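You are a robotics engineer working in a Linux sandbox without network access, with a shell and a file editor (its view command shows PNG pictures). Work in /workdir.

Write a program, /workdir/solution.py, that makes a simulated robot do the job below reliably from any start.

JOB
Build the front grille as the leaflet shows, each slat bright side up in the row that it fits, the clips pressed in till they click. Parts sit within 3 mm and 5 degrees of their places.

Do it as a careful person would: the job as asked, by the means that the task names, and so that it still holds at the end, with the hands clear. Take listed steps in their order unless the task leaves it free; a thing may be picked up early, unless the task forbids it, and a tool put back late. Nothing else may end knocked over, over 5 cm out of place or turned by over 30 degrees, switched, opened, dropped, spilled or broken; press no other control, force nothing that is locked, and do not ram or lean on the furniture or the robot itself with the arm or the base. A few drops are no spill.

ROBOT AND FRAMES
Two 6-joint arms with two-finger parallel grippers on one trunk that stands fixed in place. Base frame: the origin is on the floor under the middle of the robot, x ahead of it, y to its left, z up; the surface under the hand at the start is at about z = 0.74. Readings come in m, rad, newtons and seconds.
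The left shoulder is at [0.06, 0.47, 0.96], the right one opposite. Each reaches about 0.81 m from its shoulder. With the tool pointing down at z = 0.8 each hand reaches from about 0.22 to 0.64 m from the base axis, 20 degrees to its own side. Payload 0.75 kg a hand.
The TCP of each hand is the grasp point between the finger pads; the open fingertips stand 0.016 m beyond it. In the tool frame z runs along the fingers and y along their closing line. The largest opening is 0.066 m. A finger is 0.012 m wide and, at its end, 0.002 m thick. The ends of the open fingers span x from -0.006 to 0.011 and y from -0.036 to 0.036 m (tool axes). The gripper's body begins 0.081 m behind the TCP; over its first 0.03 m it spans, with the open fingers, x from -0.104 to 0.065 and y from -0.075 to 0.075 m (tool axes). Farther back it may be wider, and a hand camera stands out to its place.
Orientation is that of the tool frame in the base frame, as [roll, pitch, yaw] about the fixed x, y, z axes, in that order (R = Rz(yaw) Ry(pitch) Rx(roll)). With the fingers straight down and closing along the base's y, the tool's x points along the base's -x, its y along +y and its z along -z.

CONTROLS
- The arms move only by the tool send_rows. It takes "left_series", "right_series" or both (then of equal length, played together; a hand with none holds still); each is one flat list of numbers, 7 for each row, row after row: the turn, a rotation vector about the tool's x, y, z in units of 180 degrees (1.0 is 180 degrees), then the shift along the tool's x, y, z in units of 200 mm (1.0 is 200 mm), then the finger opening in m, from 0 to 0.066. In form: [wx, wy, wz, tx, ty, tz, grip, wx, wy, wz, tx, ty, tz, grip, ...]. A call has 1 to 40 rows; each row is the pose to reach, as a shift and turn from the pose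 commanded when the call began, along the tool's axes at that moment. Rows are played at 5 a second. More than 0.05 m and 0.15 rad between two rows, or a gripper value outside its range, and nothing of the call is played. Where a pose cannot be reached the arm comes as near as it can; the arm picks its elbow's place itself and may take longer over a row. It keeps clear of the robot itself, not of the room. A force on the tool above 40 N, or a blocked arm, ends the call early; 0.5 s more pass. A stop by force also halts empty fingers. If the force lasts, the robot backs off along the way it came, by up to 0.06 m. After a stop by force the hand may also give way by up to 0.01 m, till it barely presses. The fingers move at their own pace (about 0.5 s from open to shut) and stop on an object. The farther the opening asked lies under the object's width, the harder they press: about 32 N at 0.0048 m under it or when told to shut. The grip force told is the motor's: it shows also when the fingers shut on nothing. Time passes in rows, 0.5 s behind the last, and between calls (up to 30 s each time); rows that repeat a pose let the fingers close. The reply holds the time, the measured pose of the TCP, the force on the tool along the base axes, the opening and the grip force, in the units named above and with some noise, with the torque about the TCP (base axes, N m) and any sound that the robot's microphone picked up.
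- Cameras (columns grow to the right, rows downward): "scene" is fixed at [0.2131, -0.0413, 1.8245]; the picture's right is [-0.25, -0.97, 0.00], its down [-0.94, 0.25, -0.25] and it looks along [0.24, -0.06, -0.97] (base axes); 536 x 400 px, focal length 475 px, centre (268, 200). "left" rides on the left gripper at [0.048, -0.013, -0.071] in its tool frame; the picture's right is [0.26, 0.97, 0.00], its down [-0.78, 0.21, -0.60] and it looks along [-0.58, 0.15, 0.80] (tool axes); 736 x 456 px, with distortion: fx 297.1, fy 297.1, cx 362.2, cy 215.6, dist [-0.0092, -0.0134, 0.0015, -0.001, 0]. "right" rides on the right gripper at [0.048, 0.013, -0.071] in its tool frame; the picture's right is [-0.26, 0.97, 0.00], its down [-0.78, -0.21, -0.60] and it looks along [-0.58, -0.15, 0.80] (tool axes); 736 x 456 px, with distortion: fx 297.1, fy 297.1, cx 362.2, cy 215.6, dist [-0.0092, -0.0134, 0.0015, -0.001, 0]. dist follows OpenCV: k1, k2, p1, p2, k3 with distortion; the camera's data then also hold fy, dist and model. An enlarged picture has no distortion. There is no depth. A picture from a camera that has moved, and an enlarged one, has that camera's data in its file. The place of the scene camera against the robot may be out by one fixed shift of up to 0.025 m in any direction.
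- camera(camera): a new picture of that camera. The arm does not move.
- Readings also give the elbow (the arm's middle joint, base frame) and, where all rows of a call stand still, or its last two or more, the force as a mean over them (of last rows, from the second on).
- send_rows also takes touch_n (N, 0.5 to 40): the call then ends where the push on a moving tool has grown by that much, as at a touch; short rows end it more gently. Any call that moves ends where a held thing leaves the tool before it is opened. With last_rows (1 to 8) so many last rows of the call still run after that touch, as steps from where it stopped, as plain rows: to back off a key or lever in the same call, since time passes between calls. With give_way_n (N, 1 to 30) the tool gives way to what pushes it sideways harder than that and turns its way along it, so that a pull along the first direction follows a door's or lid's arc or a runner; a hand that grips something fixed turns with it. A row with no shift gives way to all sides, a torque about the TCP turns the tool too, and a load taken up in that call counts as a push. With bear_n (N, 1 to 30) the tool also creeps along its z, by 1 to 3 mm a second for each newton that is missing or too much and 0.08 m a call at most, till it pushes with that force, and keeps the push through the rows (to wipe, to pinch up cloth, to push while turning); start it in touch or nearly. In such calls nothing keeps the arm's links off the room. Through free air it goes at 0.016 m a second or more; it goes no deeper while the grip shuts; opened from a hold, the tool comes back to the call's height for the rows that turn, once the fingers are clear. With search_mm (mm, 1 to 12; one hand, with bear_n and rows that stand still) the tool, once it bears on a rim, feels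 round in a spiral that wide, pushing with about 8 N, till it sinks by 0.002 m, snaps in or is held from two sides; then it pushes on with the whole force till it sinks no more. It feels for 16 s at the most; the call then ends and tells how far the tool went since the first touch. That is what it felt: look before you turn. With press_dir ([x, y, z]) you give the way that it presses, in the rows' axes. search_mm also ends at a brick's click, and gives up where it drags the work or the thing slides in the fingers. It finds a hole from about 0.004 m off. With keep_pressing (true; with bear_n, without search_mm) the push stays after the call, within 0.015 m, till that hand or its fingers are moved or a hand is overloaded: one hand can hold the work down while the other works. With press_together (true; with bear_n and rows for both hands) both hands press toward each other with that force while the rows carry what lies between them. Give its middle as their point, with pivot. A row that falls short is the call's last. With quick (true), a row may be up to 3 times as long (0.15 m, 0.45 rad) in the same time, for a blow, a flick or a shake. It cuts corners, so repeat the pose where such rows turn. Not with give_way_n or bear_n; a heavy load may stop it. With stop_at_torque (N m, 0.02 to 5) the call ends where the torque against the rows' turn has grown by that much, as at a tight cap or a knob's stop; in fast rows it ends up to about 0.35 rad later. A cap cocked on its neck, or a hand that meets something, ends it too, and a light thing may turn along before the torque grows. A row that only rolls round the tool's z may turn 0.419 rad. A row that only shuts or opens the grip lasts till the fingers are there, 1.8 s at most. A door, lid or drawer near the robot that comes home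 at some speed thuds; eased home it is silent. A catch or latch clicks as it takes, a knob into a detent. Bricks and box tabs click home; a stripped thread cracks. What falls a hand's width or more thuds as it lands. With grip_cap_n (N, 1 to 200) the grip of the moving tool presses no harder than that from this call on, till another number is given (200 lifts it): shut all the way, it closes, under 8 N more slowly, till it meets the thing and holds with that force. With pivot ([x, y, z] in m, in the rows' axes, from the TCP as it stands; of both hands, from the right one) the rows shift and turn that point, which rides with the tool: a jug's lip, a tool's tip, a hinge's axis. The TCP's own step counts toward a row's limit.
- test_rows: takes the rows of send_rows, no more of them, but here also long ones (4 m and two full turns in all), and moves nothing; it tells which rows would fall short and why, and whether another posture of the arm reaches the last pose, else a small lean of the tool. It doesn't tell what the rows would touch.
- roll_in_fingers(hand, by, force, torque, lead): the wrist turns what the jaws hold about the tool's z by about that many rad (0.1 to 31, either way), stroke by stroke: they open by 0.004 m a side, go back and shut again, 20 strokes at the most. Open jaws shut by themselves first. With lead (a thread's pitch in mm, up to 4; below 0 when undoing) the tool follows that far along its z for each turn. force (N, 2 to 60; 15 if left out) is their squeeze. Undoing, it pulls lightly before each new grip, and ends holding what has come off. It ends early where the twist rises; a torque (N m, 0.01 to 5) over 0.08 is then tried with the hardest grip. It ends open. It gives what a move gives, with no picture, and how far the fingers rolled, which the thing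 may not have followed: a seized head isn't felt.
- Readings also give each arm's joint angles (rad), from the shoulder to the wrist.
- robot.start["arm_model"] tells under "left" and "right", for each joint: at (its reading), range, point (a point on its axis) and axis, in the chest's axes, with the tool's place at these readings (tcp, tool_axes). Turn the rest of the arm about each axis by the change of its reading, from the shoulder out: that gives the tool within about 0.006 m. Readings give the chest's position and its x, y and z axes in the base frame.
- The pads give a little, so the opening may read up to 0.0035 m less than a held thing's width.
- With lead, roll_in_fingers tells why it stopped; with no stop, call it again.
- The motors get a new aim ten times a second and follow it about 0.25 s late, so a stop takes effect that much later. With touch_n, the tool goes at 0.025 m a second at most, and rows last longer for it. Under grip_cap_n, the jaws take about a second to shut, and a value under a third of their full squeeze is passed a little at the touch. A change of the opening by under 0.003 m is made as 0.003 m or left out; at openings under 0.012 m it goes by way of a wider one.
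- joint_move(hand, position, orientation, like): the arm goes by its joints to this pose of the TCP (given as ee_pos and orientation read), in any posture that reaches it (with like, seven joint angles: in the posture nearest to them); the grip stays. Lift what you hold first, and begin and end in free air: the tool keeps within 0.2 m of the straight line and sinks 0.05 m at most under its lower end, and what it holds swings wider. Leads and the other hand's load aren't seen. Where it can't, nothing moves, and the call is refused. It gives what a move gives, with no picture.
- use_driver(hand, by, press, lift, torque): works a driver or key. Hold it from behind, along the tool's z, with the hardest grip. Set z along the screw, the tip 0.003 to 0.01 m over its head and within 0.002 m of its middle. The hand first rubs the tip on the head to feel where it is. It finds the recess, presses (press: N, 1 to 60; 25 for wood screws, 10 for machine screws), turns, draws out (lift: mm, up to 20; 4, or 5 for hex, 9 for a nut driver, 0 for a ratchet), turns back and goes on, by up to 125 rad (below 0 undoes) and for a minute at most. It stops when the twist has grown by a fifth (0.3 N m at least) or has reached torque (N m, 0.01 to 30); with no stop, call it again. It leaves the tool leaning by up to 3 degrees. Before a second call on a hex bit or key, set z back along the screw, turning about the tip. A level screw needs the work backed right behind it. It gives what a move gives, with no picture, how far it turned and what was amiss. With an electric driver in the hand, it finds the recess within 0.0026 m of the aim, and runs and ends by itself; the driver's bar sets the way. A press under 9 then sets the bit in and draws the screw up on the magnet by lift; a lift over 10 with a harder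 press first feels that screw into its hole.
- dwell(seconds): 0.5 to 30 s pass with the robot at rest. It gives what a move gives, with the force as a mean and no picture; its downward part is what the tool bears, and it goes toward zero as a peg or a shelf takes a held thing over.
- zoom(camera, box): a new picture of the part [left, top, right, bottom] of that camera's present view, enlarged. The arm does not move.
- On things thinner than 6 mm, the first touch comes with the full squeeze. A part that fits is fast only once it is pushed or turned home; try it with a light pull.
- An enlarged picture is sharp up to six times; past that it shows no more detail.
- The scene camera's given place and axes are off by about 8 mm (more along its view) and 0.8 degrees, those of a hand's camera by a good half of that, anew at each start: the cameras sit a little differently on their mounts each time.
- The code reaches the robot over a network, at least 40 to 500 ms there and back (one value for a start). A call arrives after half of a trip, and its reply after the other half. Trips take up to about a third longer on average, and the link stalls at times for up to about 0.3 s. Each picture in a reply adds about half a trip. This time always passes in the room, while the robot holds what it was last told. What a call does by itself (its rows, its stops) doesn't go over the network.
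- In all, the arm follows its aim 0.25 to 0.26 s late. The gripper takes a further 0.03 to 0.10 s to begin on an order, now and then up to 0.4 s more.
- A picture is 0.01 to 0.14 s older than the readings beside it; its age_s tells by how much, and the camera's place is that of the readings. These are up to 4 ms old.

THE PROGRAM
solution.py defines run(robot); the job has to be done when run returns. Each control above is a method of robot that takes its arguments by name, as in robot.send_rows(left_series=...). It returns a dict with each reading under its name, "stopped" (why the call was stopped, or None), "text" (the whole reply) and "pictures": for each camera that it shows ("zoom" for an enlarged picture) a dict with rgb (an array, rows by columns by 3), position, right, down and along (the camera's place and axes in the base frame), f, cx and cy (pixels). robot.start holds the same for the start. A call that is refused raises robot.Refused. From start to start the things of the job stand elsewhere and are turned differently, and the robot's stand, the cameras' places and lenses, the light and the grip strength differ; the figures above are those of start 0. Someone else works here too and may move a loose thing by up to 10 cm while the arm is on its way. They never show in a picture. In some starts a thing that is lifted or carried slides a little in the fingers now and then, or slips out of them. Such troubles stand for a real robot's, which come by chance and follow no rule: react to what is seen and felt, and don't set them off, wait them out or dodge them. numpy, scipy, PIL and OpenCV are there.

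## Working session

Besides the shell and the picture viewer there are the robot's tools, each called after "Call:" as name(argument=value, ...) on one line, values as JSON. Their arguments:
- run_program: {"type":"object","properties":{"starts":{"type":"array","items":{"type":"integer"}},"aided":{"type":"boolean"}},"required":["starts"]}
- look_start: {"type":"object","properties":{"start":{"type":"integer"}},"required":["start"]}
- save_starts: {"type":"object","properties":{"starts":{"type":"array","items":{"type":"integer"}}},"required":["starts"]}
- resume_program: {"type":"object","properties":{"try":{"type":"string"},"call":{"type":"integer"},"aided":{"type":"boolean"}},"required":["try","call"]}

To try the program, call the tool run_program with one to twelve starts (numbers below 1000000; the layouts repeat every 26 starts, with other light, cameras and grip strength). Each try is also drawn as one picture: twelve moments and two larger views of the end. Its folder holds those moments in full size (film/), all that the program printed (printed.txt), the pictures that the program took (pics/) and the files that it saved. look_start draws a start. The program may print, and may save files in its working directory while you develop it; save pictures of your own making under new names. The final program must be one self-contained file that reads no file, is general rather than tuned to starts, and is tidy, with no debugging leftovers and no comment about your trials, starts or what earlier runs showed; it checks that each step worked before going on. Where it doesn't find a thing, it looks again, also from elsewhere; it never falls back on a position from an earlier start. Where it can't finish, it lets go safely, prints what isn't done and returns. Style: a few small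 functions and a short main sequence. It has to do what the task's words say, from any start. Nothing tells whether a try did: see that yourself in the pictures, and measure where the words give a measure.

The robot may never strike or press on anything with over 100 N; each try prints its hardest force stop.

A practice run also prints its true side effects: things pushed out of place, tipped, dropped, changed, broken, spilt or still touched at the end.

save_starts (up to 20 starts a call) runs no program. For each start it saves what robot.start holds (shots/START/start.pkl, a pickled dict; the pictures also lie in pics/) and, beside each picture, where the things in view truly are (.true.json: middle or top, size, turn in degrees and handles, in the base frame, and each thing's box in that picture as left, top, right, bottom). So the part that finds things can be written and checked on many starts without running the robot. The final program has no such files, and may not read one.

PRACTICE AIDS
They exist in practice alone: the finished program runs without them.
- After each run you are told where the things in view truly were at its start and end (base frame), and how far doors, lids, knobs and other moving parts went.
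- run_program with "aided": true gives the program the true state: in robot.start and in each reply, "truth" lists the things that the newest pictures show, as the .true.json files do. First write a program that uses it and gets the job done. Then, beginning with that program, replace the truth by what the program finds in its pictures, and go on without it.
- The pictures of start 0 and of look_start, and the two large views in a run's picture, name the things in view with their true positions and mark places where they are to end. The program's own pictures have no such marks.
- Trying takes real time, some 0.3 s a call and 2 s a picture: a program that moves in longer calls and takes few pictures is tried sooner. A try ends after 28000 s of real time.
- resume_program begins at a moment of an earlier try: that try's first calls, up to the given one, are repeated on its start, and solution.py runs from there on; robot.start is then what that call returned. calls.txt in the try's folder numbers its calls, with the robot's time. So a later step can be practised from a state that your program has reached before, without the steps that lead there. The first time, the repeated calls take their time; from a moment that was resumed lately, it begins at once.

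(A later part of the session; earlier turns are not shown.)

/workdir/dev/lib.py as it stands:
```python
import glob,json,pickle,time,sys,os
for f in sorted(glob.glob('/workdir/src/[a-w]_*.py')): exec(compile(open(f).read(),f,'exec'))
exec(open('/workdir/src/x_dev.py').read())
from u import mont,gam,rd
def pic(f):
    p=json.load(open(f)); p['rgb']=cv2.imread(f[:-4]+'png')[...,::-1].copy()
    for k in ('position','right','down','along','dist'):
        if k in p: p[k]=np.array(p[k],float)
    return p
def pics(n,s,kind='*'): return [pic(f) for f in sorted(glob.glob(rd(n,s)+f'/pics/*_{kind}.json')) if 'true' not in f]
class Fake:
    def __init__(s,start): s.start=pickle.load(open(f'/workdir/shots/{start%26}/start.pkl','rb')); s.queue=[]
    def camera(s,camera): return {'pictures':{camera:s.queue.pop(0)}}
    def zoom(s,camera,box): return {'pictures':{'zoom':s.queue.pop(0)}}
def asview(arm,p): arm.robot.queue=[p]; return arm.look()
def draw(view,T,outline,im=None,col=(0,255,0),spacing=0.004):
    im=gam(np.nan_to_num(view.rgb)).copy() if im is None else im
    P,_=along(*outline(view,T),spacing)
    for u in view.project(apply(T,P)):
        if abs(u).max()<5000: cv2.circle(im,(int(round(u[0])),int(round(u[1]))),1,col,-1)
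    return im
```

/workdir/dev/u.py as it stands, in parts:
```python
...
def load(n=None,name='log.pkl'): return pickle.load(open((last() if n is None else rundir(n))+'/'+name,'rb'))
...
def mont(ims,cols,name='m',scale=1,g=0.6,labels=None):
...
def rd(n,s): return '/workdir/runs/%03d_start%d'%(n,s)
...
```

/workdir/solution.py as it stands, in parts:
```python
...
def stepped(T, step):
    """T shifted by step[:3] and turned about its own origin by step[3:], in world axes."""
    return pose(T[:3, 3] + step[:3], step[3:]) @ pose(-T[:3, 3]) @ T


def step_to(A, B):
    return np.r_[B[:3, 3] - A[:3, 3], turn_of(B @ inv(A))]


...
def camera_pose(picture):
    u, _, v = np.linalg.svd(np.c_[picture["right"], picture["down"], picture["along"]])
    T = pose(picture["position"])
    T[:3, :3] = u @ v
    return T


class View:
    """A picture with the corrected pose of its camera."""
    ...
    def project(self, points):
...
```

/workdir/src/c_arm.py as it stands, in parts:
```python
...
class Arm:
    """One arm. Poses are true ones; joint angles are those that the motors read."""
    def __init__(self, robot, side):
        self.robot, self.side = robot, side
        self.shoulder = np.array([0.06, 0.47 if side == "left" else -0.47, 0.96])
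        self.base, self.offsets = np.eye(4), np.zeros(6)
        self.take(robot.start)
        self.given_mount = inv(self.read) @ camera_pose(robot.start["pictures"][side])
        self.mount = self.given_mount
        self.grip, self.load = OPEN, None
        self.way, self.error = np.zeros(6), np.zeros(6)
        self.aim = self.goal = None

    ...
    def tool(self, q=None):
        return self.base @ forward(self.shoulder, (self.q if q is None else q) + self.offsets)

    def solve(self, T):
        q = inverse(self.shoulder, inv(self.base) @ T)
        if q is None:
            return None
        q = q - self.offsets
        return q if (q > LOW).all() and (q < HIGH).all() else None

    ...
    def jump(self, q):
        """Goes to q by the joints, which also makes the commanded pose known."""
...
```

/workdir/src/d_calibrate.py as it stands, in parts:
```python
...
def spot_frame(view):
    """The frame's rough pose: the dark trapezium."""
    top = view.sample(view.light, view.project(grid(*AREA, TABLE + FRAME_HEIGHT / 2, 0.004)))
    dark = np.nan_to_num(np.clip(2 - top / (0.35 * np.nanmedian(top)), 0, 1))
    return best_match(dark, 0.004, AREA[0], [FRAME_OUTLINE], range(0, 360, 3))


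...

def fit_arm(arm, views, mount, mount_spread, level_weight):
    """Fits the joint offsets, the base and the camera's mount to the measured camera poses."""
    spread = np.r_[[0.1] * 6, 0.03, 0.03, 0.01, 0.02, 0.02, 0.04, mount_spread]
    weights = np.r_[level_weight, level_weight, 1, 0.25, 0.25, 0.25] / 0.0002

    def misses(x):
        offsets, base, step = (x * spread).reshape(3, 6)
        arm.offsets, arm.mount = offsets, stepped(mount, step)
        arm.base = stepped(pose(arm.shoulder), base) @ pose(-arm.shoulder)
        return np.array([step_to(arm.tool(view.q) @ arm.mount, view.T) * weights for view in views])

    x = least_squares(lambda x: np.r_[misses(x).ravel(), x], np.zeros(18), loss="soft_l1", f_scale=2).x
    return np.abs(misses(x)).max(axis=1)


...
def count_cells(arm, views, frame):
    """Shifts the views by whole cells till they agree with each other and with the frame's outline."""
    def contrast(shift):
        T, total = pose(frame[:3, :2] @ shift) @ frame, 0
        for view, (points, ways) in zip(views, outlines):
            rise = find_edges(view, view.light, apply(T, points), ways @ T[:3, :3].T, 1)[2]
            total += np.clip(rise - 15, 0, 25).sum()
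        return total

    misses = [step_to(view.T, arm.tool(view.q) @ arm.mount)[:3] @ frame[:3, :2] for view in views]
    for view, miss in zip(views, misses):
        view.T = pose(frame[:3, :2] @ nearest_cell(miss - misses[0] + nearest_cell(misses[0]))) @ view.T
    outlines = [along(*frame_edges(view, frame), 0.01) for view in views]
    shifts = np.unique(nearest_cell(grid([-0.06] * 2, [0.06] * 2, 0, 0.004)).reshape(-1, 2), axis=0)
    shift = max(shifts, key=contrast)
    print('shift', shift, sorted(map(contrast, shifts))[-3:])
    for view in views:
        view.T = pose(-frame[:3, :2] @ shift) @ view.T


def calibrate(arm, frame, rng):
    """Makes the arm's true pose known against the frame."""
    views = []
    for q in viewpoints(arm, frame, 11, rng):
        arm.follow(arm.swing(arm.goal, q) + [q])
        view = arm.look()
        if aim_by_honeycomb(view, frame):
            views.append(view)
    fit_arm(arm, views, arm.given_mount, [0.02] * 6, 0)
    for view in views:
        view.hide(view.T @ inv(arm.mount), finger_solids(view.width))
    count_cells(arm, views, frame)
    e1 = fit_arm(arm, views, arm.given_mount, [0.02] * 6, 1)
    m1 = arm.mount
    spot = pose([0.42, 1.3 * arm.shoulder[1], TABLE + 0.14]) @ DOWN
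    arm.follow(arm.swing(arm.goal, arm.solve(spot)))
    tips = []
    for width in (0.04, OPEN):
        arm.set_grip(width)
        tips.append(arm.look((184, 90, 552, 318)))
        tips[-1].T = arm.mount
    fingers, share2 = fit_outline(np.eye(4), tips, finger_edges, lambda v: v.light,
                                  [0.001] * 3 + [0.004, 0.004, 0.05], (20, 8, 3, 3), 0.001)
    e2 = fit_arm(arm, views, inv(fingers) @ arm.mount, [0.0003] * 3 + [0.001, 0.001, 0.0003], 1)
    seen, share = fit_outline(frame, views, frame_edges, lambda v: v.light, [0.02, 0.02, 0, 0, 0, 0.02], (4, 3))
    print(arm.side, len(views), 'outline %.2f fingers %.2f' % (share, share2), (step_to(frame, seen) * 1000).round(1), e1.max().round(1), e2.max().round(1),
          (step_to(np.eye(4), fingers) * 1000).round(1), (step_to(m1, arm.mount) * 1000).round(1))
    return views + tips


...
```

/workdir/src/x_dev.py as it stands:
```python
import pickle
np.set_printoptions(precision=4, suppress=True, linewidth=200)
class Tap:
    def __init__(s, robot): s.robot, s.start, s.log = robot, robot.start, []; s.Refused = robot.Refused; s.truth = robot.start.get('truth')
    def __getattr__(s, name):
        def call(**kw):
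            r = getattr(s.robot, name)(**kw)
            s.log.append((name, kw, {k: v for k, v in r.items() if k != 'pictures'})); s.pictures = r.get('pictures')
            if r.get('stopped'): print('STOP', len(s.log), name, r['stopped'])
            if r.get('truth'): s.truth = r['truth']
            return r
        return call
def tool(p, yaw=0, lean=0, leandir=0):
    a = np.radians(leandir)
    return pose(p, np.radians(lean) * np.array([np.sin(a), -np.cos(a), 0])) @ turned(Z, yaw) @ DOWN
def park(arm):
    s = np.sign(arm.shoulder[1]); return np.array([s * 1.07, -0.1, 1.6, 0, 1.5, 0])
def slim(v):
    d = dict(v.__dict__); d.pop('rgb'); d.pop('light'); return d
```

Call:
run_program(starts=[0,7,17,18], aided=true)

```text
start 0: the program ran to its end; ended at 194 s after 90 calls; force stops 0; side effects: none; picture: runs/014_start0/film.png
truly, at the start (base frame, m): grille frame middle [0.389, -0.15, 0.755], turned 94.0 degrees; shortest grille slat middle [0.495, 0.14, 0.76], turned 6.0 degrees; short grille slat middle [0.482, 0.259, 0.76], turned 6.0 degrees; medium grille slat middle [0.5, 0.1, 0.76], turned 6.0 degrees; long grille slat middle [0.491, 0.18, 0.76], turned 6.0 degrees; longest grille slat middle [0.486, 0.22, 0.76], turned 6.0 degrees; grille surround middle [0.455, -0.505, 0.747], turned -176.0 degrees; push clip middle [0.567, 0.02, 0.747], turned -119.0 degrees; push clip middle [0.57, -0.123, 0.766], turned -90.0 degrees; push clip middle [0.57, -0.195, 0.752], turned 171.0 degrees; push clip middle [0.646, -0.171, 0.747], turned -7.0 degrees; slat rest middle [0.491, 0.18, 0.746], turned 6.0 degrees; clip stand middle [0.57, -0.15, 0.757], turned -90.0 degrees
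truly, at the end (base frame, m): grille frame middle [0.389, -0.15, 0.755], turned 94.0 degrees; shortest grille slat middle [0.495, 0.14, 0.76], turned 6.0 degrees; short grille slat middle [0.482, 0.259, 0.76], turned 6.0 degrees; medium grille slat middle [0.5, 0.1, 0.76], turned 6.0 degrees; long grille slat middle [0.491, 0.18, 0.76], turned 6.0 degrees; longest grille slat middle [0.486, 0.22, 0.76], turned 6.0 degrees; grille surround middle [0.455, -0.505, 0.747], turned -176.0 degrees; push clip middle [0.567, 0.02, 0.747], turned -119.0 degrees; push clip middle [0.57, -0.123, 0.766], turned -90.0 degrees; push clip middle [0.57, -0.195, 0.752], turned 171.0 degrees; push clip middle [0.646, -0.171, 0.747], turned -7.0 degrees
frame 0.82 [ 0.408 -0.136] 92.99999999999999
shift [-0.0194  0.0173] [np.float32(6386.6753), np.float32(6614.067), np.float32(10507.386)]
left 11 outline 0.76 fingers 1.00 [-0.1 -0.4  0.   0.  -0.  -0.4] 2.5 2.4 [-1.1  0.1 -0.4  0.9  1.3 -1.5] [ 0.1  0.1  0.1 -0.1 -0.1  1.5]
settle 1 [ 0.4  0.3 -0.5  6.5 -2.1 -0.1] down [-0.5  0.3 -1.8 -2.1  0.4  1.2] [ 2.  1.  6. -3. -9.  0.]
settle 0 [ 0.2  0.3 -1.2  1.1  0.8 -1.6] down [-0.4  0.   0.4 -7.7 -1.6  5.1] [ 1. -1.  4. -3. -7. -2.]
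shift [-0.0194  0.0173] [np.float32(7648.5234), np.float32(7664.351), np.float32(12400.272)]
right 11 outline 0.90 fingers 1.00 [ 0.1 -0.2  0.   0.   0.  -1.1] 1.5 1.5 [ 1.3 -0.8  0.6 -1.4  1.9  0.8] [-0.  -0.  -0.1  0.1 -0.1 -0.8]
settle 1 [ 0.3  0.4  0.4  4.9 -0.2  0.8] down [-0.   0.3  0.4  4.5  0.7  0.9] [ 1.  1. -0.  2. -3. -3.]
settle 0 [-0.3  0.4  0.8  0.1  0.9  0.2] down [-0.5  0.3 -0.7 -0.7  2.8  0.2] [ 1.  1.  2.  1. -6. -3.]

start 7: the program ran to its end; ended at 199 s after 95 calls; force stops 0; side effects: none; picture: runs/014_start7/film.png
truly, at the start (base frame, m): grille frame middle [0.445, -0.113, 0.755], turned -91.0 degrees; shortest grille slat middle [0.491, 0.236, 0.76], turned 11.0 degrees; short grille slat middle [0.449, 0.445, 0.755], turned -31.0 degrees; medium grille slat middle [0.499, 0.197, 0.76], turned 11.0 degrees; long grille slat middle [0.483, 0.275, 0.76], turned 11.0 degrees; longest grille slat middle [0.475, 0.315, 0.76], turned 11.0 degrees; grille surround middle [0.593, -0.46, 0.747], turned -170.0 degrees; push clip middle [0.618, 0.06, 0.747], turned -29.0 degrees; push clip middle [0.631, -0.098, 0.766], turned -75.0 degrees; push clip middle [0.645, -0.152, 0.766], turned -75.0 degrees; push clip middle [0.659, -0.205, 0.766], turned -75.0 degrees; slat rest middle [0.483, 0.275, 0.746], turned 11.0 degrees; clip stand middle [0.638, -0.125, 0.757], turned -75.0 degrees
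truly, at the end (base frame, m): grille frame middle [0.445, -0.113, 0.755], turned -91.0 degrees; shortest grille slat middle [0.491, 0.236, 0.76], turned 11.0 degrees; short grille slat middle [0.449, 0.445, 0.755], turned -31.0 degrees; medium grille slat middle [0.499, 0.197, 0.76], turned 11.0 degrees; long grille slat middle [0.483, 0.275, 0.76], turned 11.0 degrees; longest grille slat middle [0.475, 0.315, 0.76], turned 11.0 degrees; grille surround middle [0.593, -0.46, 0.747], turned -170.0 degrees; push clip middle [0.618, 0.06, 0.747], turned -29.0 degrees; push clip middle [0.631, -0.098, 0.766], turned -75.0 degrees; push clip middle [0.645, -0.152, 0.766], turned -75.0 degrees; push clip middle [0.659, -0.205, 0.766], turned -75.0 degrees
frame 0.67 [ 0.46  -0.124] -90.00000000000001
shift [-0.0146 -0.0086] [np.float32(6696.4697), np.float32(6726.269), np.float32(10637.338)]
left 11 outline 0.84 fingers 1.00 [ 0.1 -0.2  0.   0.   0.   0. ] 1.8 1.9 [-0.8  0.9 -0.2 -1.1 -1.7 -3.8] [0.1 0.1 0.  0.1 0.1 3.8]
settle 3 [ 0.8  0.3 -0.2  1.6  1.8 -2.1] down [-1.8  0.2 -1.6  1.3  2.1 -2.5] [ 0.  1.  5. -2. -6.  2.]
settle 2 [ 0.1  0.1 -0.4 -4.9  3.   1.8] down [-0.4 -0.2 -0.5 -0.8  2.5  1.1] [ 1.  2.  0. -1. -3.  3.]
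shift [-0.0194 -0.0173] [np.float32(7186.112), np.float32(7194.114), np.float32(11741.531)]
right 11 outline 0.86 fingers 0.98 [ 0.1  0.2  0.  -0.  -0.  -0.2] 2.5 2.5 [ 0.2 -1.2  0.5 -0.6 -3.9 -2.5] [-0.   0.2 -0.1  0.1  0.2  2.5]
settle 5 [ 0.3 -0.   1.1  3.4 -0.3 -2.5] down [-1.2 -1.4 -1.5 -2.2 -1.5  0. ] [ 0.  1.  6. -2. -8. -1.]
settle 2 [ 0.2  0.1  1.   3.3 -5.   4. ] down [-1.4 -0.2 -0.3  2.7 -3.   7.5] [ 1.  3. -1.  0. -3. -1.]

start 17: the program ran to its end; ended at 187 s after 97 calls; force stops 0; side effects: none; picture: runs/014_start17/film.png
truly, at the start (base frame, m): grille frame middle [0.454, -0.096, 0.755], turned -92.0 degrees; shortest grille slat middle [0.428, 0.221, 0.76], turned -14.0 degrees; short grille slat middle [0.484, 0.388, 0.745], turned -1.0 degrees; medium grille slat middle [0.418, 0.182, 0.76], turned -14.0 degrees; long grille slat middle [0.437, 0.26, 0.76], turned -14.0 degrees; longest grille slat middle [0.447, 0.299, 0.76], turned -14.0 degrees; grille surround middle [0.468, -0.546, 0.747], turned 101.0 degrees; push clip middle [0.644, 0.076, 0.747], turned 3.0 degrees; push clip middle [0.62, -0.098, 0.766], turned -96.0 degrees; push clip middle [0.615, -0.153, 0.766], turned -96.0 degrees; push clip middle [0.612, -0.236, 0.749], turned -9.0 degrees; slat rest middle [0.437, 0.26, 0.746], turned -14.0 degrees; clip stand middle [0.617, -0.126, 0.757], turned -96.0 degrees; leaflet middle [0.792, -0.129, 0.873], turned -92.0 degrees
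truly, at the end (base frame, m): grille frame middle [0.454, -0.096, 0.755], turned -92.0 degrees; shortest grille slat middle [0.428, 0.221, 0.76], turned -14.0 degrees; short grille slat middle [0.484, 0.388, 0.745], turned -1.0 degrees; medium grille slat middle [0.418, 0.182, 0.76], turned -14.0 degrees; long grille slat middle [0.437, 0.26, 0.76], turned -14.0 degrees; longest grille slat middle [0.447, 0.299, 0.76], turned -14.0 degrees; grille surround middle [0.468, -0.546, 0.747], turned 101.0 degrees; push clip middle [0.644, 0.076, 0.747], turned 3.0 degrees; push clip middle [0.62, -0.098, 0.766], turned -96.0 degrees; push clip middle [0.615, -0.153, 0.766], turned -96.0 degrees; push clip middle [0.612, -0.236, 0.749], turned -9.0 degrees
frame 0.63 [ 0.452 -0.116] -93.00000000000001
shift [-0.0146 -0.0086] [np.float32(6770.581), np.float32(6813.081), np.float32(11469.896)]
left 11 outline 0.86 fingers 1.00 [ 0.1 -0.1  0.  -0.   0.   0.8] 1.6 1.6 [-0.9  0.4  0.1  1.3  0.7  1.3] [ 0.  -0.1 -0.  -0.1 -0.1 -1.4]
settle 3 [-0.  -0.4 -0.6 -2.5 -4.6 -3.6] down [-0.6 -0.5 -0.4 -1.5 -1.9 -4.5] [-2.  0. -0. -2. -2.  1.]
settle 1 [ 0.2  0.6  0.7  2.8  1.3 -0.7] down [-0.9  0.9  0.1  2.6  1.6 -1.8] [-1.  1.  4. -1. -6. -0.]
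shift [-0.0049  0.0086] [np.float32(5493.6562), np.float32(5544.042), np.float32(9580.25)]
right 11 outline 0.85 fingers 0.94 [0.2 0.3 0.  0.  0.  0.4] 1.5 1.7 [ 0.5 -1.   0.6 -0.5  0.9 -1. ] [-0.   0.1 -0.1  0.  -0.1  1. ]
settle 4 [-1.  -0.1  0.4 -1.3  1.5 -0.4] down [-0.  -1.  -1.2 -1.8  1.2  0.1] [-0.  1.  1.  1. -6.  1.]
settle 5 [ 0.3  0.9  0.3 -0.9  3.6 -2.4] down [ 0.7 -0.7 -0.9 -0.6  0.5  0.2] [-1.  4.  0.  0. -7. -2.]

start 18: the program ran to its end; ended at 189 s after 95 calls; force stops 0; side effects: none; picture: runs/014_start18/film.png
truly, at the start (base frame, m): grille frame middle [0.398, 0.045, 0.755], turned -88.0 degrees; shortest grille slat middle [0.433, 0.332, 0.76], turned 7.0 degrees; short grille slat middle [0.418, 0.451, 0.76], turned 7.0 degrees; medium grille slat middle [0.531, 0.276, 0.745], turned -175.0 degrees; long grille slat middle [0.428, 0.372, 0.76], turned 7.0 degrees; longest grille slat middle [0.423, 0.411, 0.76], turned 7.0 degrees; grille surround middle [0.479, -0.412, 0.747], turned -10.0 degrees; push clip middle [0.572, 0.075, 0.752], turned -23.0 degrees; push clip middle [0.573, 0.038, 0.766], turned -78.0 degrees; push clip middle [0.585, 0.004, 0.752], turned -153.0 degrees; push clip middle [0.595, -0.07, 0.766], turned -78.0 degrees; slat rest middle [0.428, 0.372, 0.746], turned 7.0 degrees; clip stand middle [0.578, 0.011, 0.757], turned -78.0 degrees
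truly, at the end (base frame, m): grille frame middle [0.398, 0.045, 0.755], turned -88.0 degrees; shortest grille slat middle [0.433, 0.332, 0.76], turned 7.0 degrees; short grille slat middle [0.418, 0.451, 0.76], turned 7.0 degrees; medium grille slat middle [0.531, 0.276, 0.745], turned -175.0 degrees; long grille slat middle [0.428, 0.372, 0.76], turned 7.0 degrees; longest grille slat middle [0.423, 0.411, 0.76], turned 7.0 degrees; grille surround middle [0.479, -0.412, 0.747], turned -10.0 degrees; push clip middle [0.572, 0.075, 0.752], turned -23.0 degrees; push clip middle [0.573, 0.038, 0.766], turned -78.0 degrees; push clip middle [0.585, 0.004, 0.752], turned -153.0 degrees; push clip middle [0.595, -0.07, 0.766], turned -78.0 degrees
frame 0.71 [0.428 0.052] -90.00000000000001
shift [ 0.0194 -0.0346] [np.float32(7766.447), np.float32(7824.617), np.float32(12104.761)]
left 11 outline 0.82 fingers 1.00 [ 0.1 -0.2  0.  -0.   0.   0.2] 2.0 1.9 [-0.7 -0.8 -0.3  0.9 -2.3  2.9] [-0.  -0.1  0.  -0.1  0.1 -2.9]
settle 1 [-0.2 -0.   0.9 -4.2 -1.6  1.7] down [ 0.4 -0.2 -0.1 -3.8 -2.1  4.9] [-1. -1.  4.  1. -5. -3.]
settle 1 [-0.2 -0.1  0.   0.5  0.2  0.4] down [ 0.2  0.1 -0.7  1.8 -0.   3.8] [ 0.  1. -0. -2. -3. -1.]
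shift [ 0.0146 -0.0086] [np.float32(7246.3193), np.float32(7272.5576), np.float32(11319.545)]
right 11 outline 0.81 fingers 0.98 [ 0.1  0.5  0.   0.   0.  -0.9] 2.2 2.4 [ 1.1  0.3  0.6 -1.8  1.7 -9.5] [-0.1  0.4 -0.1  0.1 -0.1  9.5]
settle 4 [-0.1  0.3  0.7  4.6 -1.7 -0.1] down [ 0.1 -1.3 -0.3 -0.3 -0.3  1. ] [-0.  3.  1.  0. -2. -2.]
settle 4 [-0.3 -0.6 -0.6 -4.4  0.8 -1.3] down [-0.2 -0.4 -0.2  5.4 -1.6 -2.2] [-1. -1.  5.  2. -8. -4.]
```

```bash
cd /workdir/dev; cat > t3.py <<'EOF'
from lib import *
ims=[]
for s in (7,17,18):
    o=pickle.load(open(rd(14,s)+'/out.pkl','rb'))
    V=o['left']['views'][:2]+o['right']['views'][:1]
    for t,p,v in V: ims.append(p['rgb'])
mont(ims,3,'a',0.7,0.7)
T=o['tiles']; print([(t['rgb'].shape,t['f'],t['cx'],t['cy']) for t in T],o['scene']['f'],o['scene']['cx'],o['scene']['cy'],o['framezoom']['rgb'].shape)
big=np.vstack([np.hstack([T[0]['rgb'],T[1]['rgb']]),np.hstack([T[2]['rgb'],T[3]['rgb']])])
mont([big],1,'b',1,0.8)
EOF
python3 t3.py
```

```text
[((400, 536, 3), 1052.0, 536.0, 400.0), ((400, 536, 3), 1052.0, 0.0, 400.0), ((400, 536, 3), 1052.0, 536.0, 0.0), ((400, 536, 3), 1052.0, 0.0, 0.0)] 526.0 268.0 200.0 (400, 536, 3)
```

View /workdir/tmp/a.png

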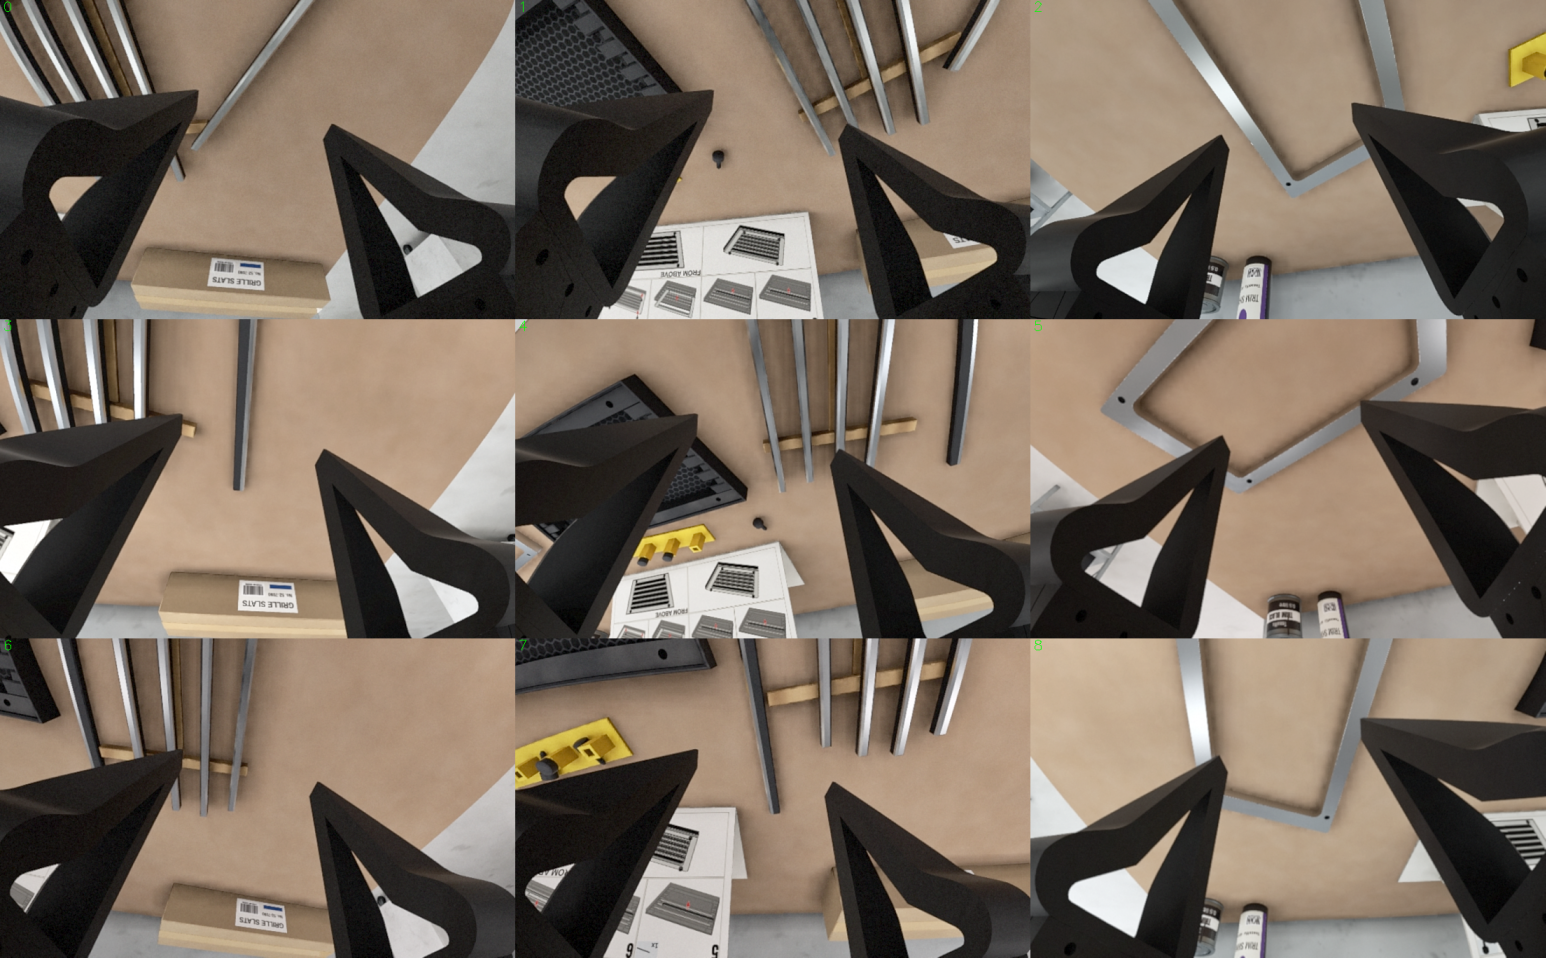

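View /workdir/tmp/b.png

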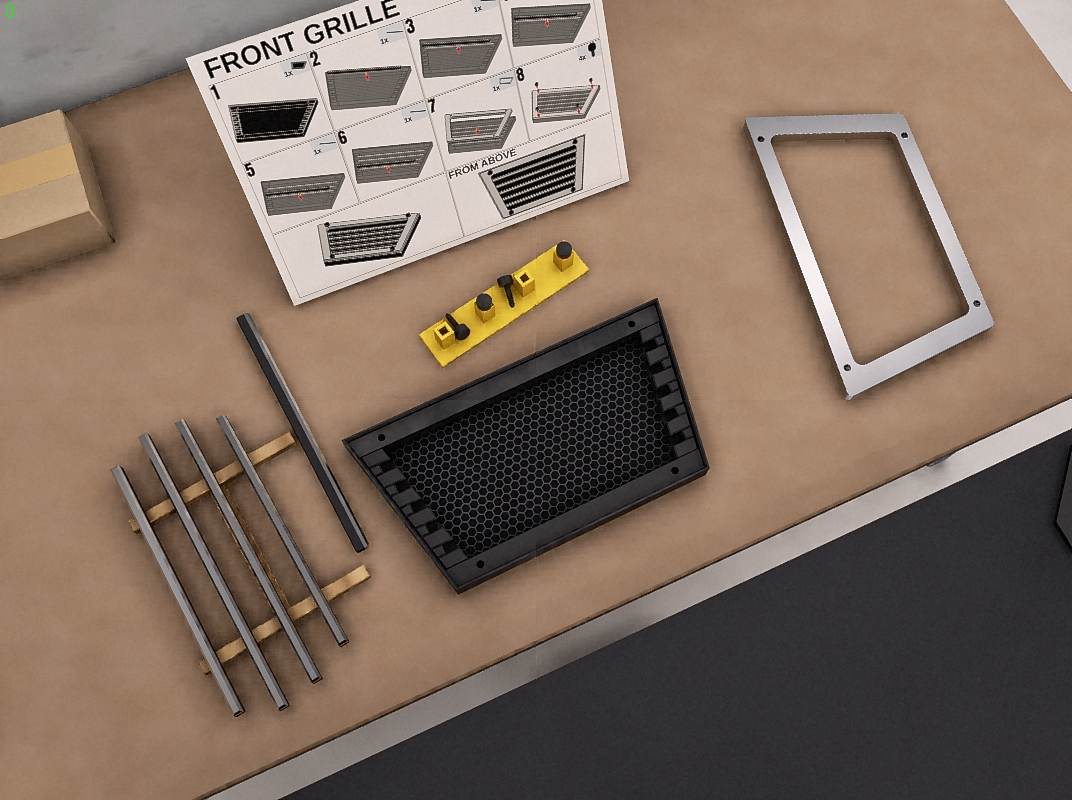

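```bash
cd /workdir/src; python3 - <<'EOF'
p='c_arm.py'; s=open(p).read()
s=s.replace("self.base, self.offsets = np.eye(4), np.zeros(6)","self.base, self.offsets, self.tip = np.eye(4), np.zeros(6), np.eye(4)")
s=s.replace("(self.q if q is None else q) + self.offsets)","(self.q if q is None else q) + self.offsets) @ self.tip")
s=s.replace("inv(self.base) @ T)","inv(self.base) @ T @ inv(self.tip))")
open(p,'w').write(s)
p='d_calibrate.py'; s=open(p).read()
a=s.index("    e2 = fit_arm"); b=s.index("    return views + tips")
s=s[:a]+'''    arm.tip, arm.mount = fingers, inv(fingers) @ arm.mount
    print(arm.side, len(views), 'fingers %.2f' % share2, e1.max().round(1), (step_to(np.eye(4), fingers) * 1000).round(1))
'''+s[b:]
s=s.replace("    m1 = arm.mount\n","").replace("    print('shift', shift, sorted(map(contrast, shifts))[-3:])\n","")
s=s.replace("def fit_arm(arm, views, mount, mount_spread, level_weight):","def fit_arm(arm, views, level_weight):").replace("0.02, 0.02, 0.04, mount_spread]","0.02, 0.02, 0.04, [0.02] * 6]").replace("stepped(mount, step)","stepped(arm.given_mount, step)").replace("arm.given_mount, [0.02] * 6, ","")
open(p,'w').write(s)
EOF
cat > x_scene.py <<'EOF'
def run(robot):
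    robot = Tap(robot); out = {}
    arms = [Arm(robot, s) for s in ('left', 'right')]
    for a in arms: a.jump(park(a))
    p = robot.camera(camera='scene')['pictures']['scene']; scene = View(p, camera_pose(p)); out['truth'] = robot.truth; out['scene'] = p
    H, W = p['rgb'].shape[:2]
    out['tiles'] = [robot.zoom(camera='scene', box=[i * W // 2, j * H // 2, (i + 1) * W // 2, (j + 1) * H // 2])['pictures']['zoom'] for j in (0, 1) for i in (0, 1)]
    score, frame = spot_frame(scene)
    c = scene.project(frame[:3, 3]); w = scene.f * 0.2 / norm(scene.T[:3, 3] - frame[:3, 3])
    out['framezoom'] = robot.zoom(camera='scene', box=[int(v) for v in (c[0] - w, c[1] - w * H / W, c[0] + w, c[1] + w * H / W)])['pictures']['zoom']
    pickle.dump(out, open('out.pkl', 'wb'))
EOF
cat a_*.py b_*.py c_*.py d_*.py x_dev.py x_scene.py > ../solution.py
```

```text
(no output)
```

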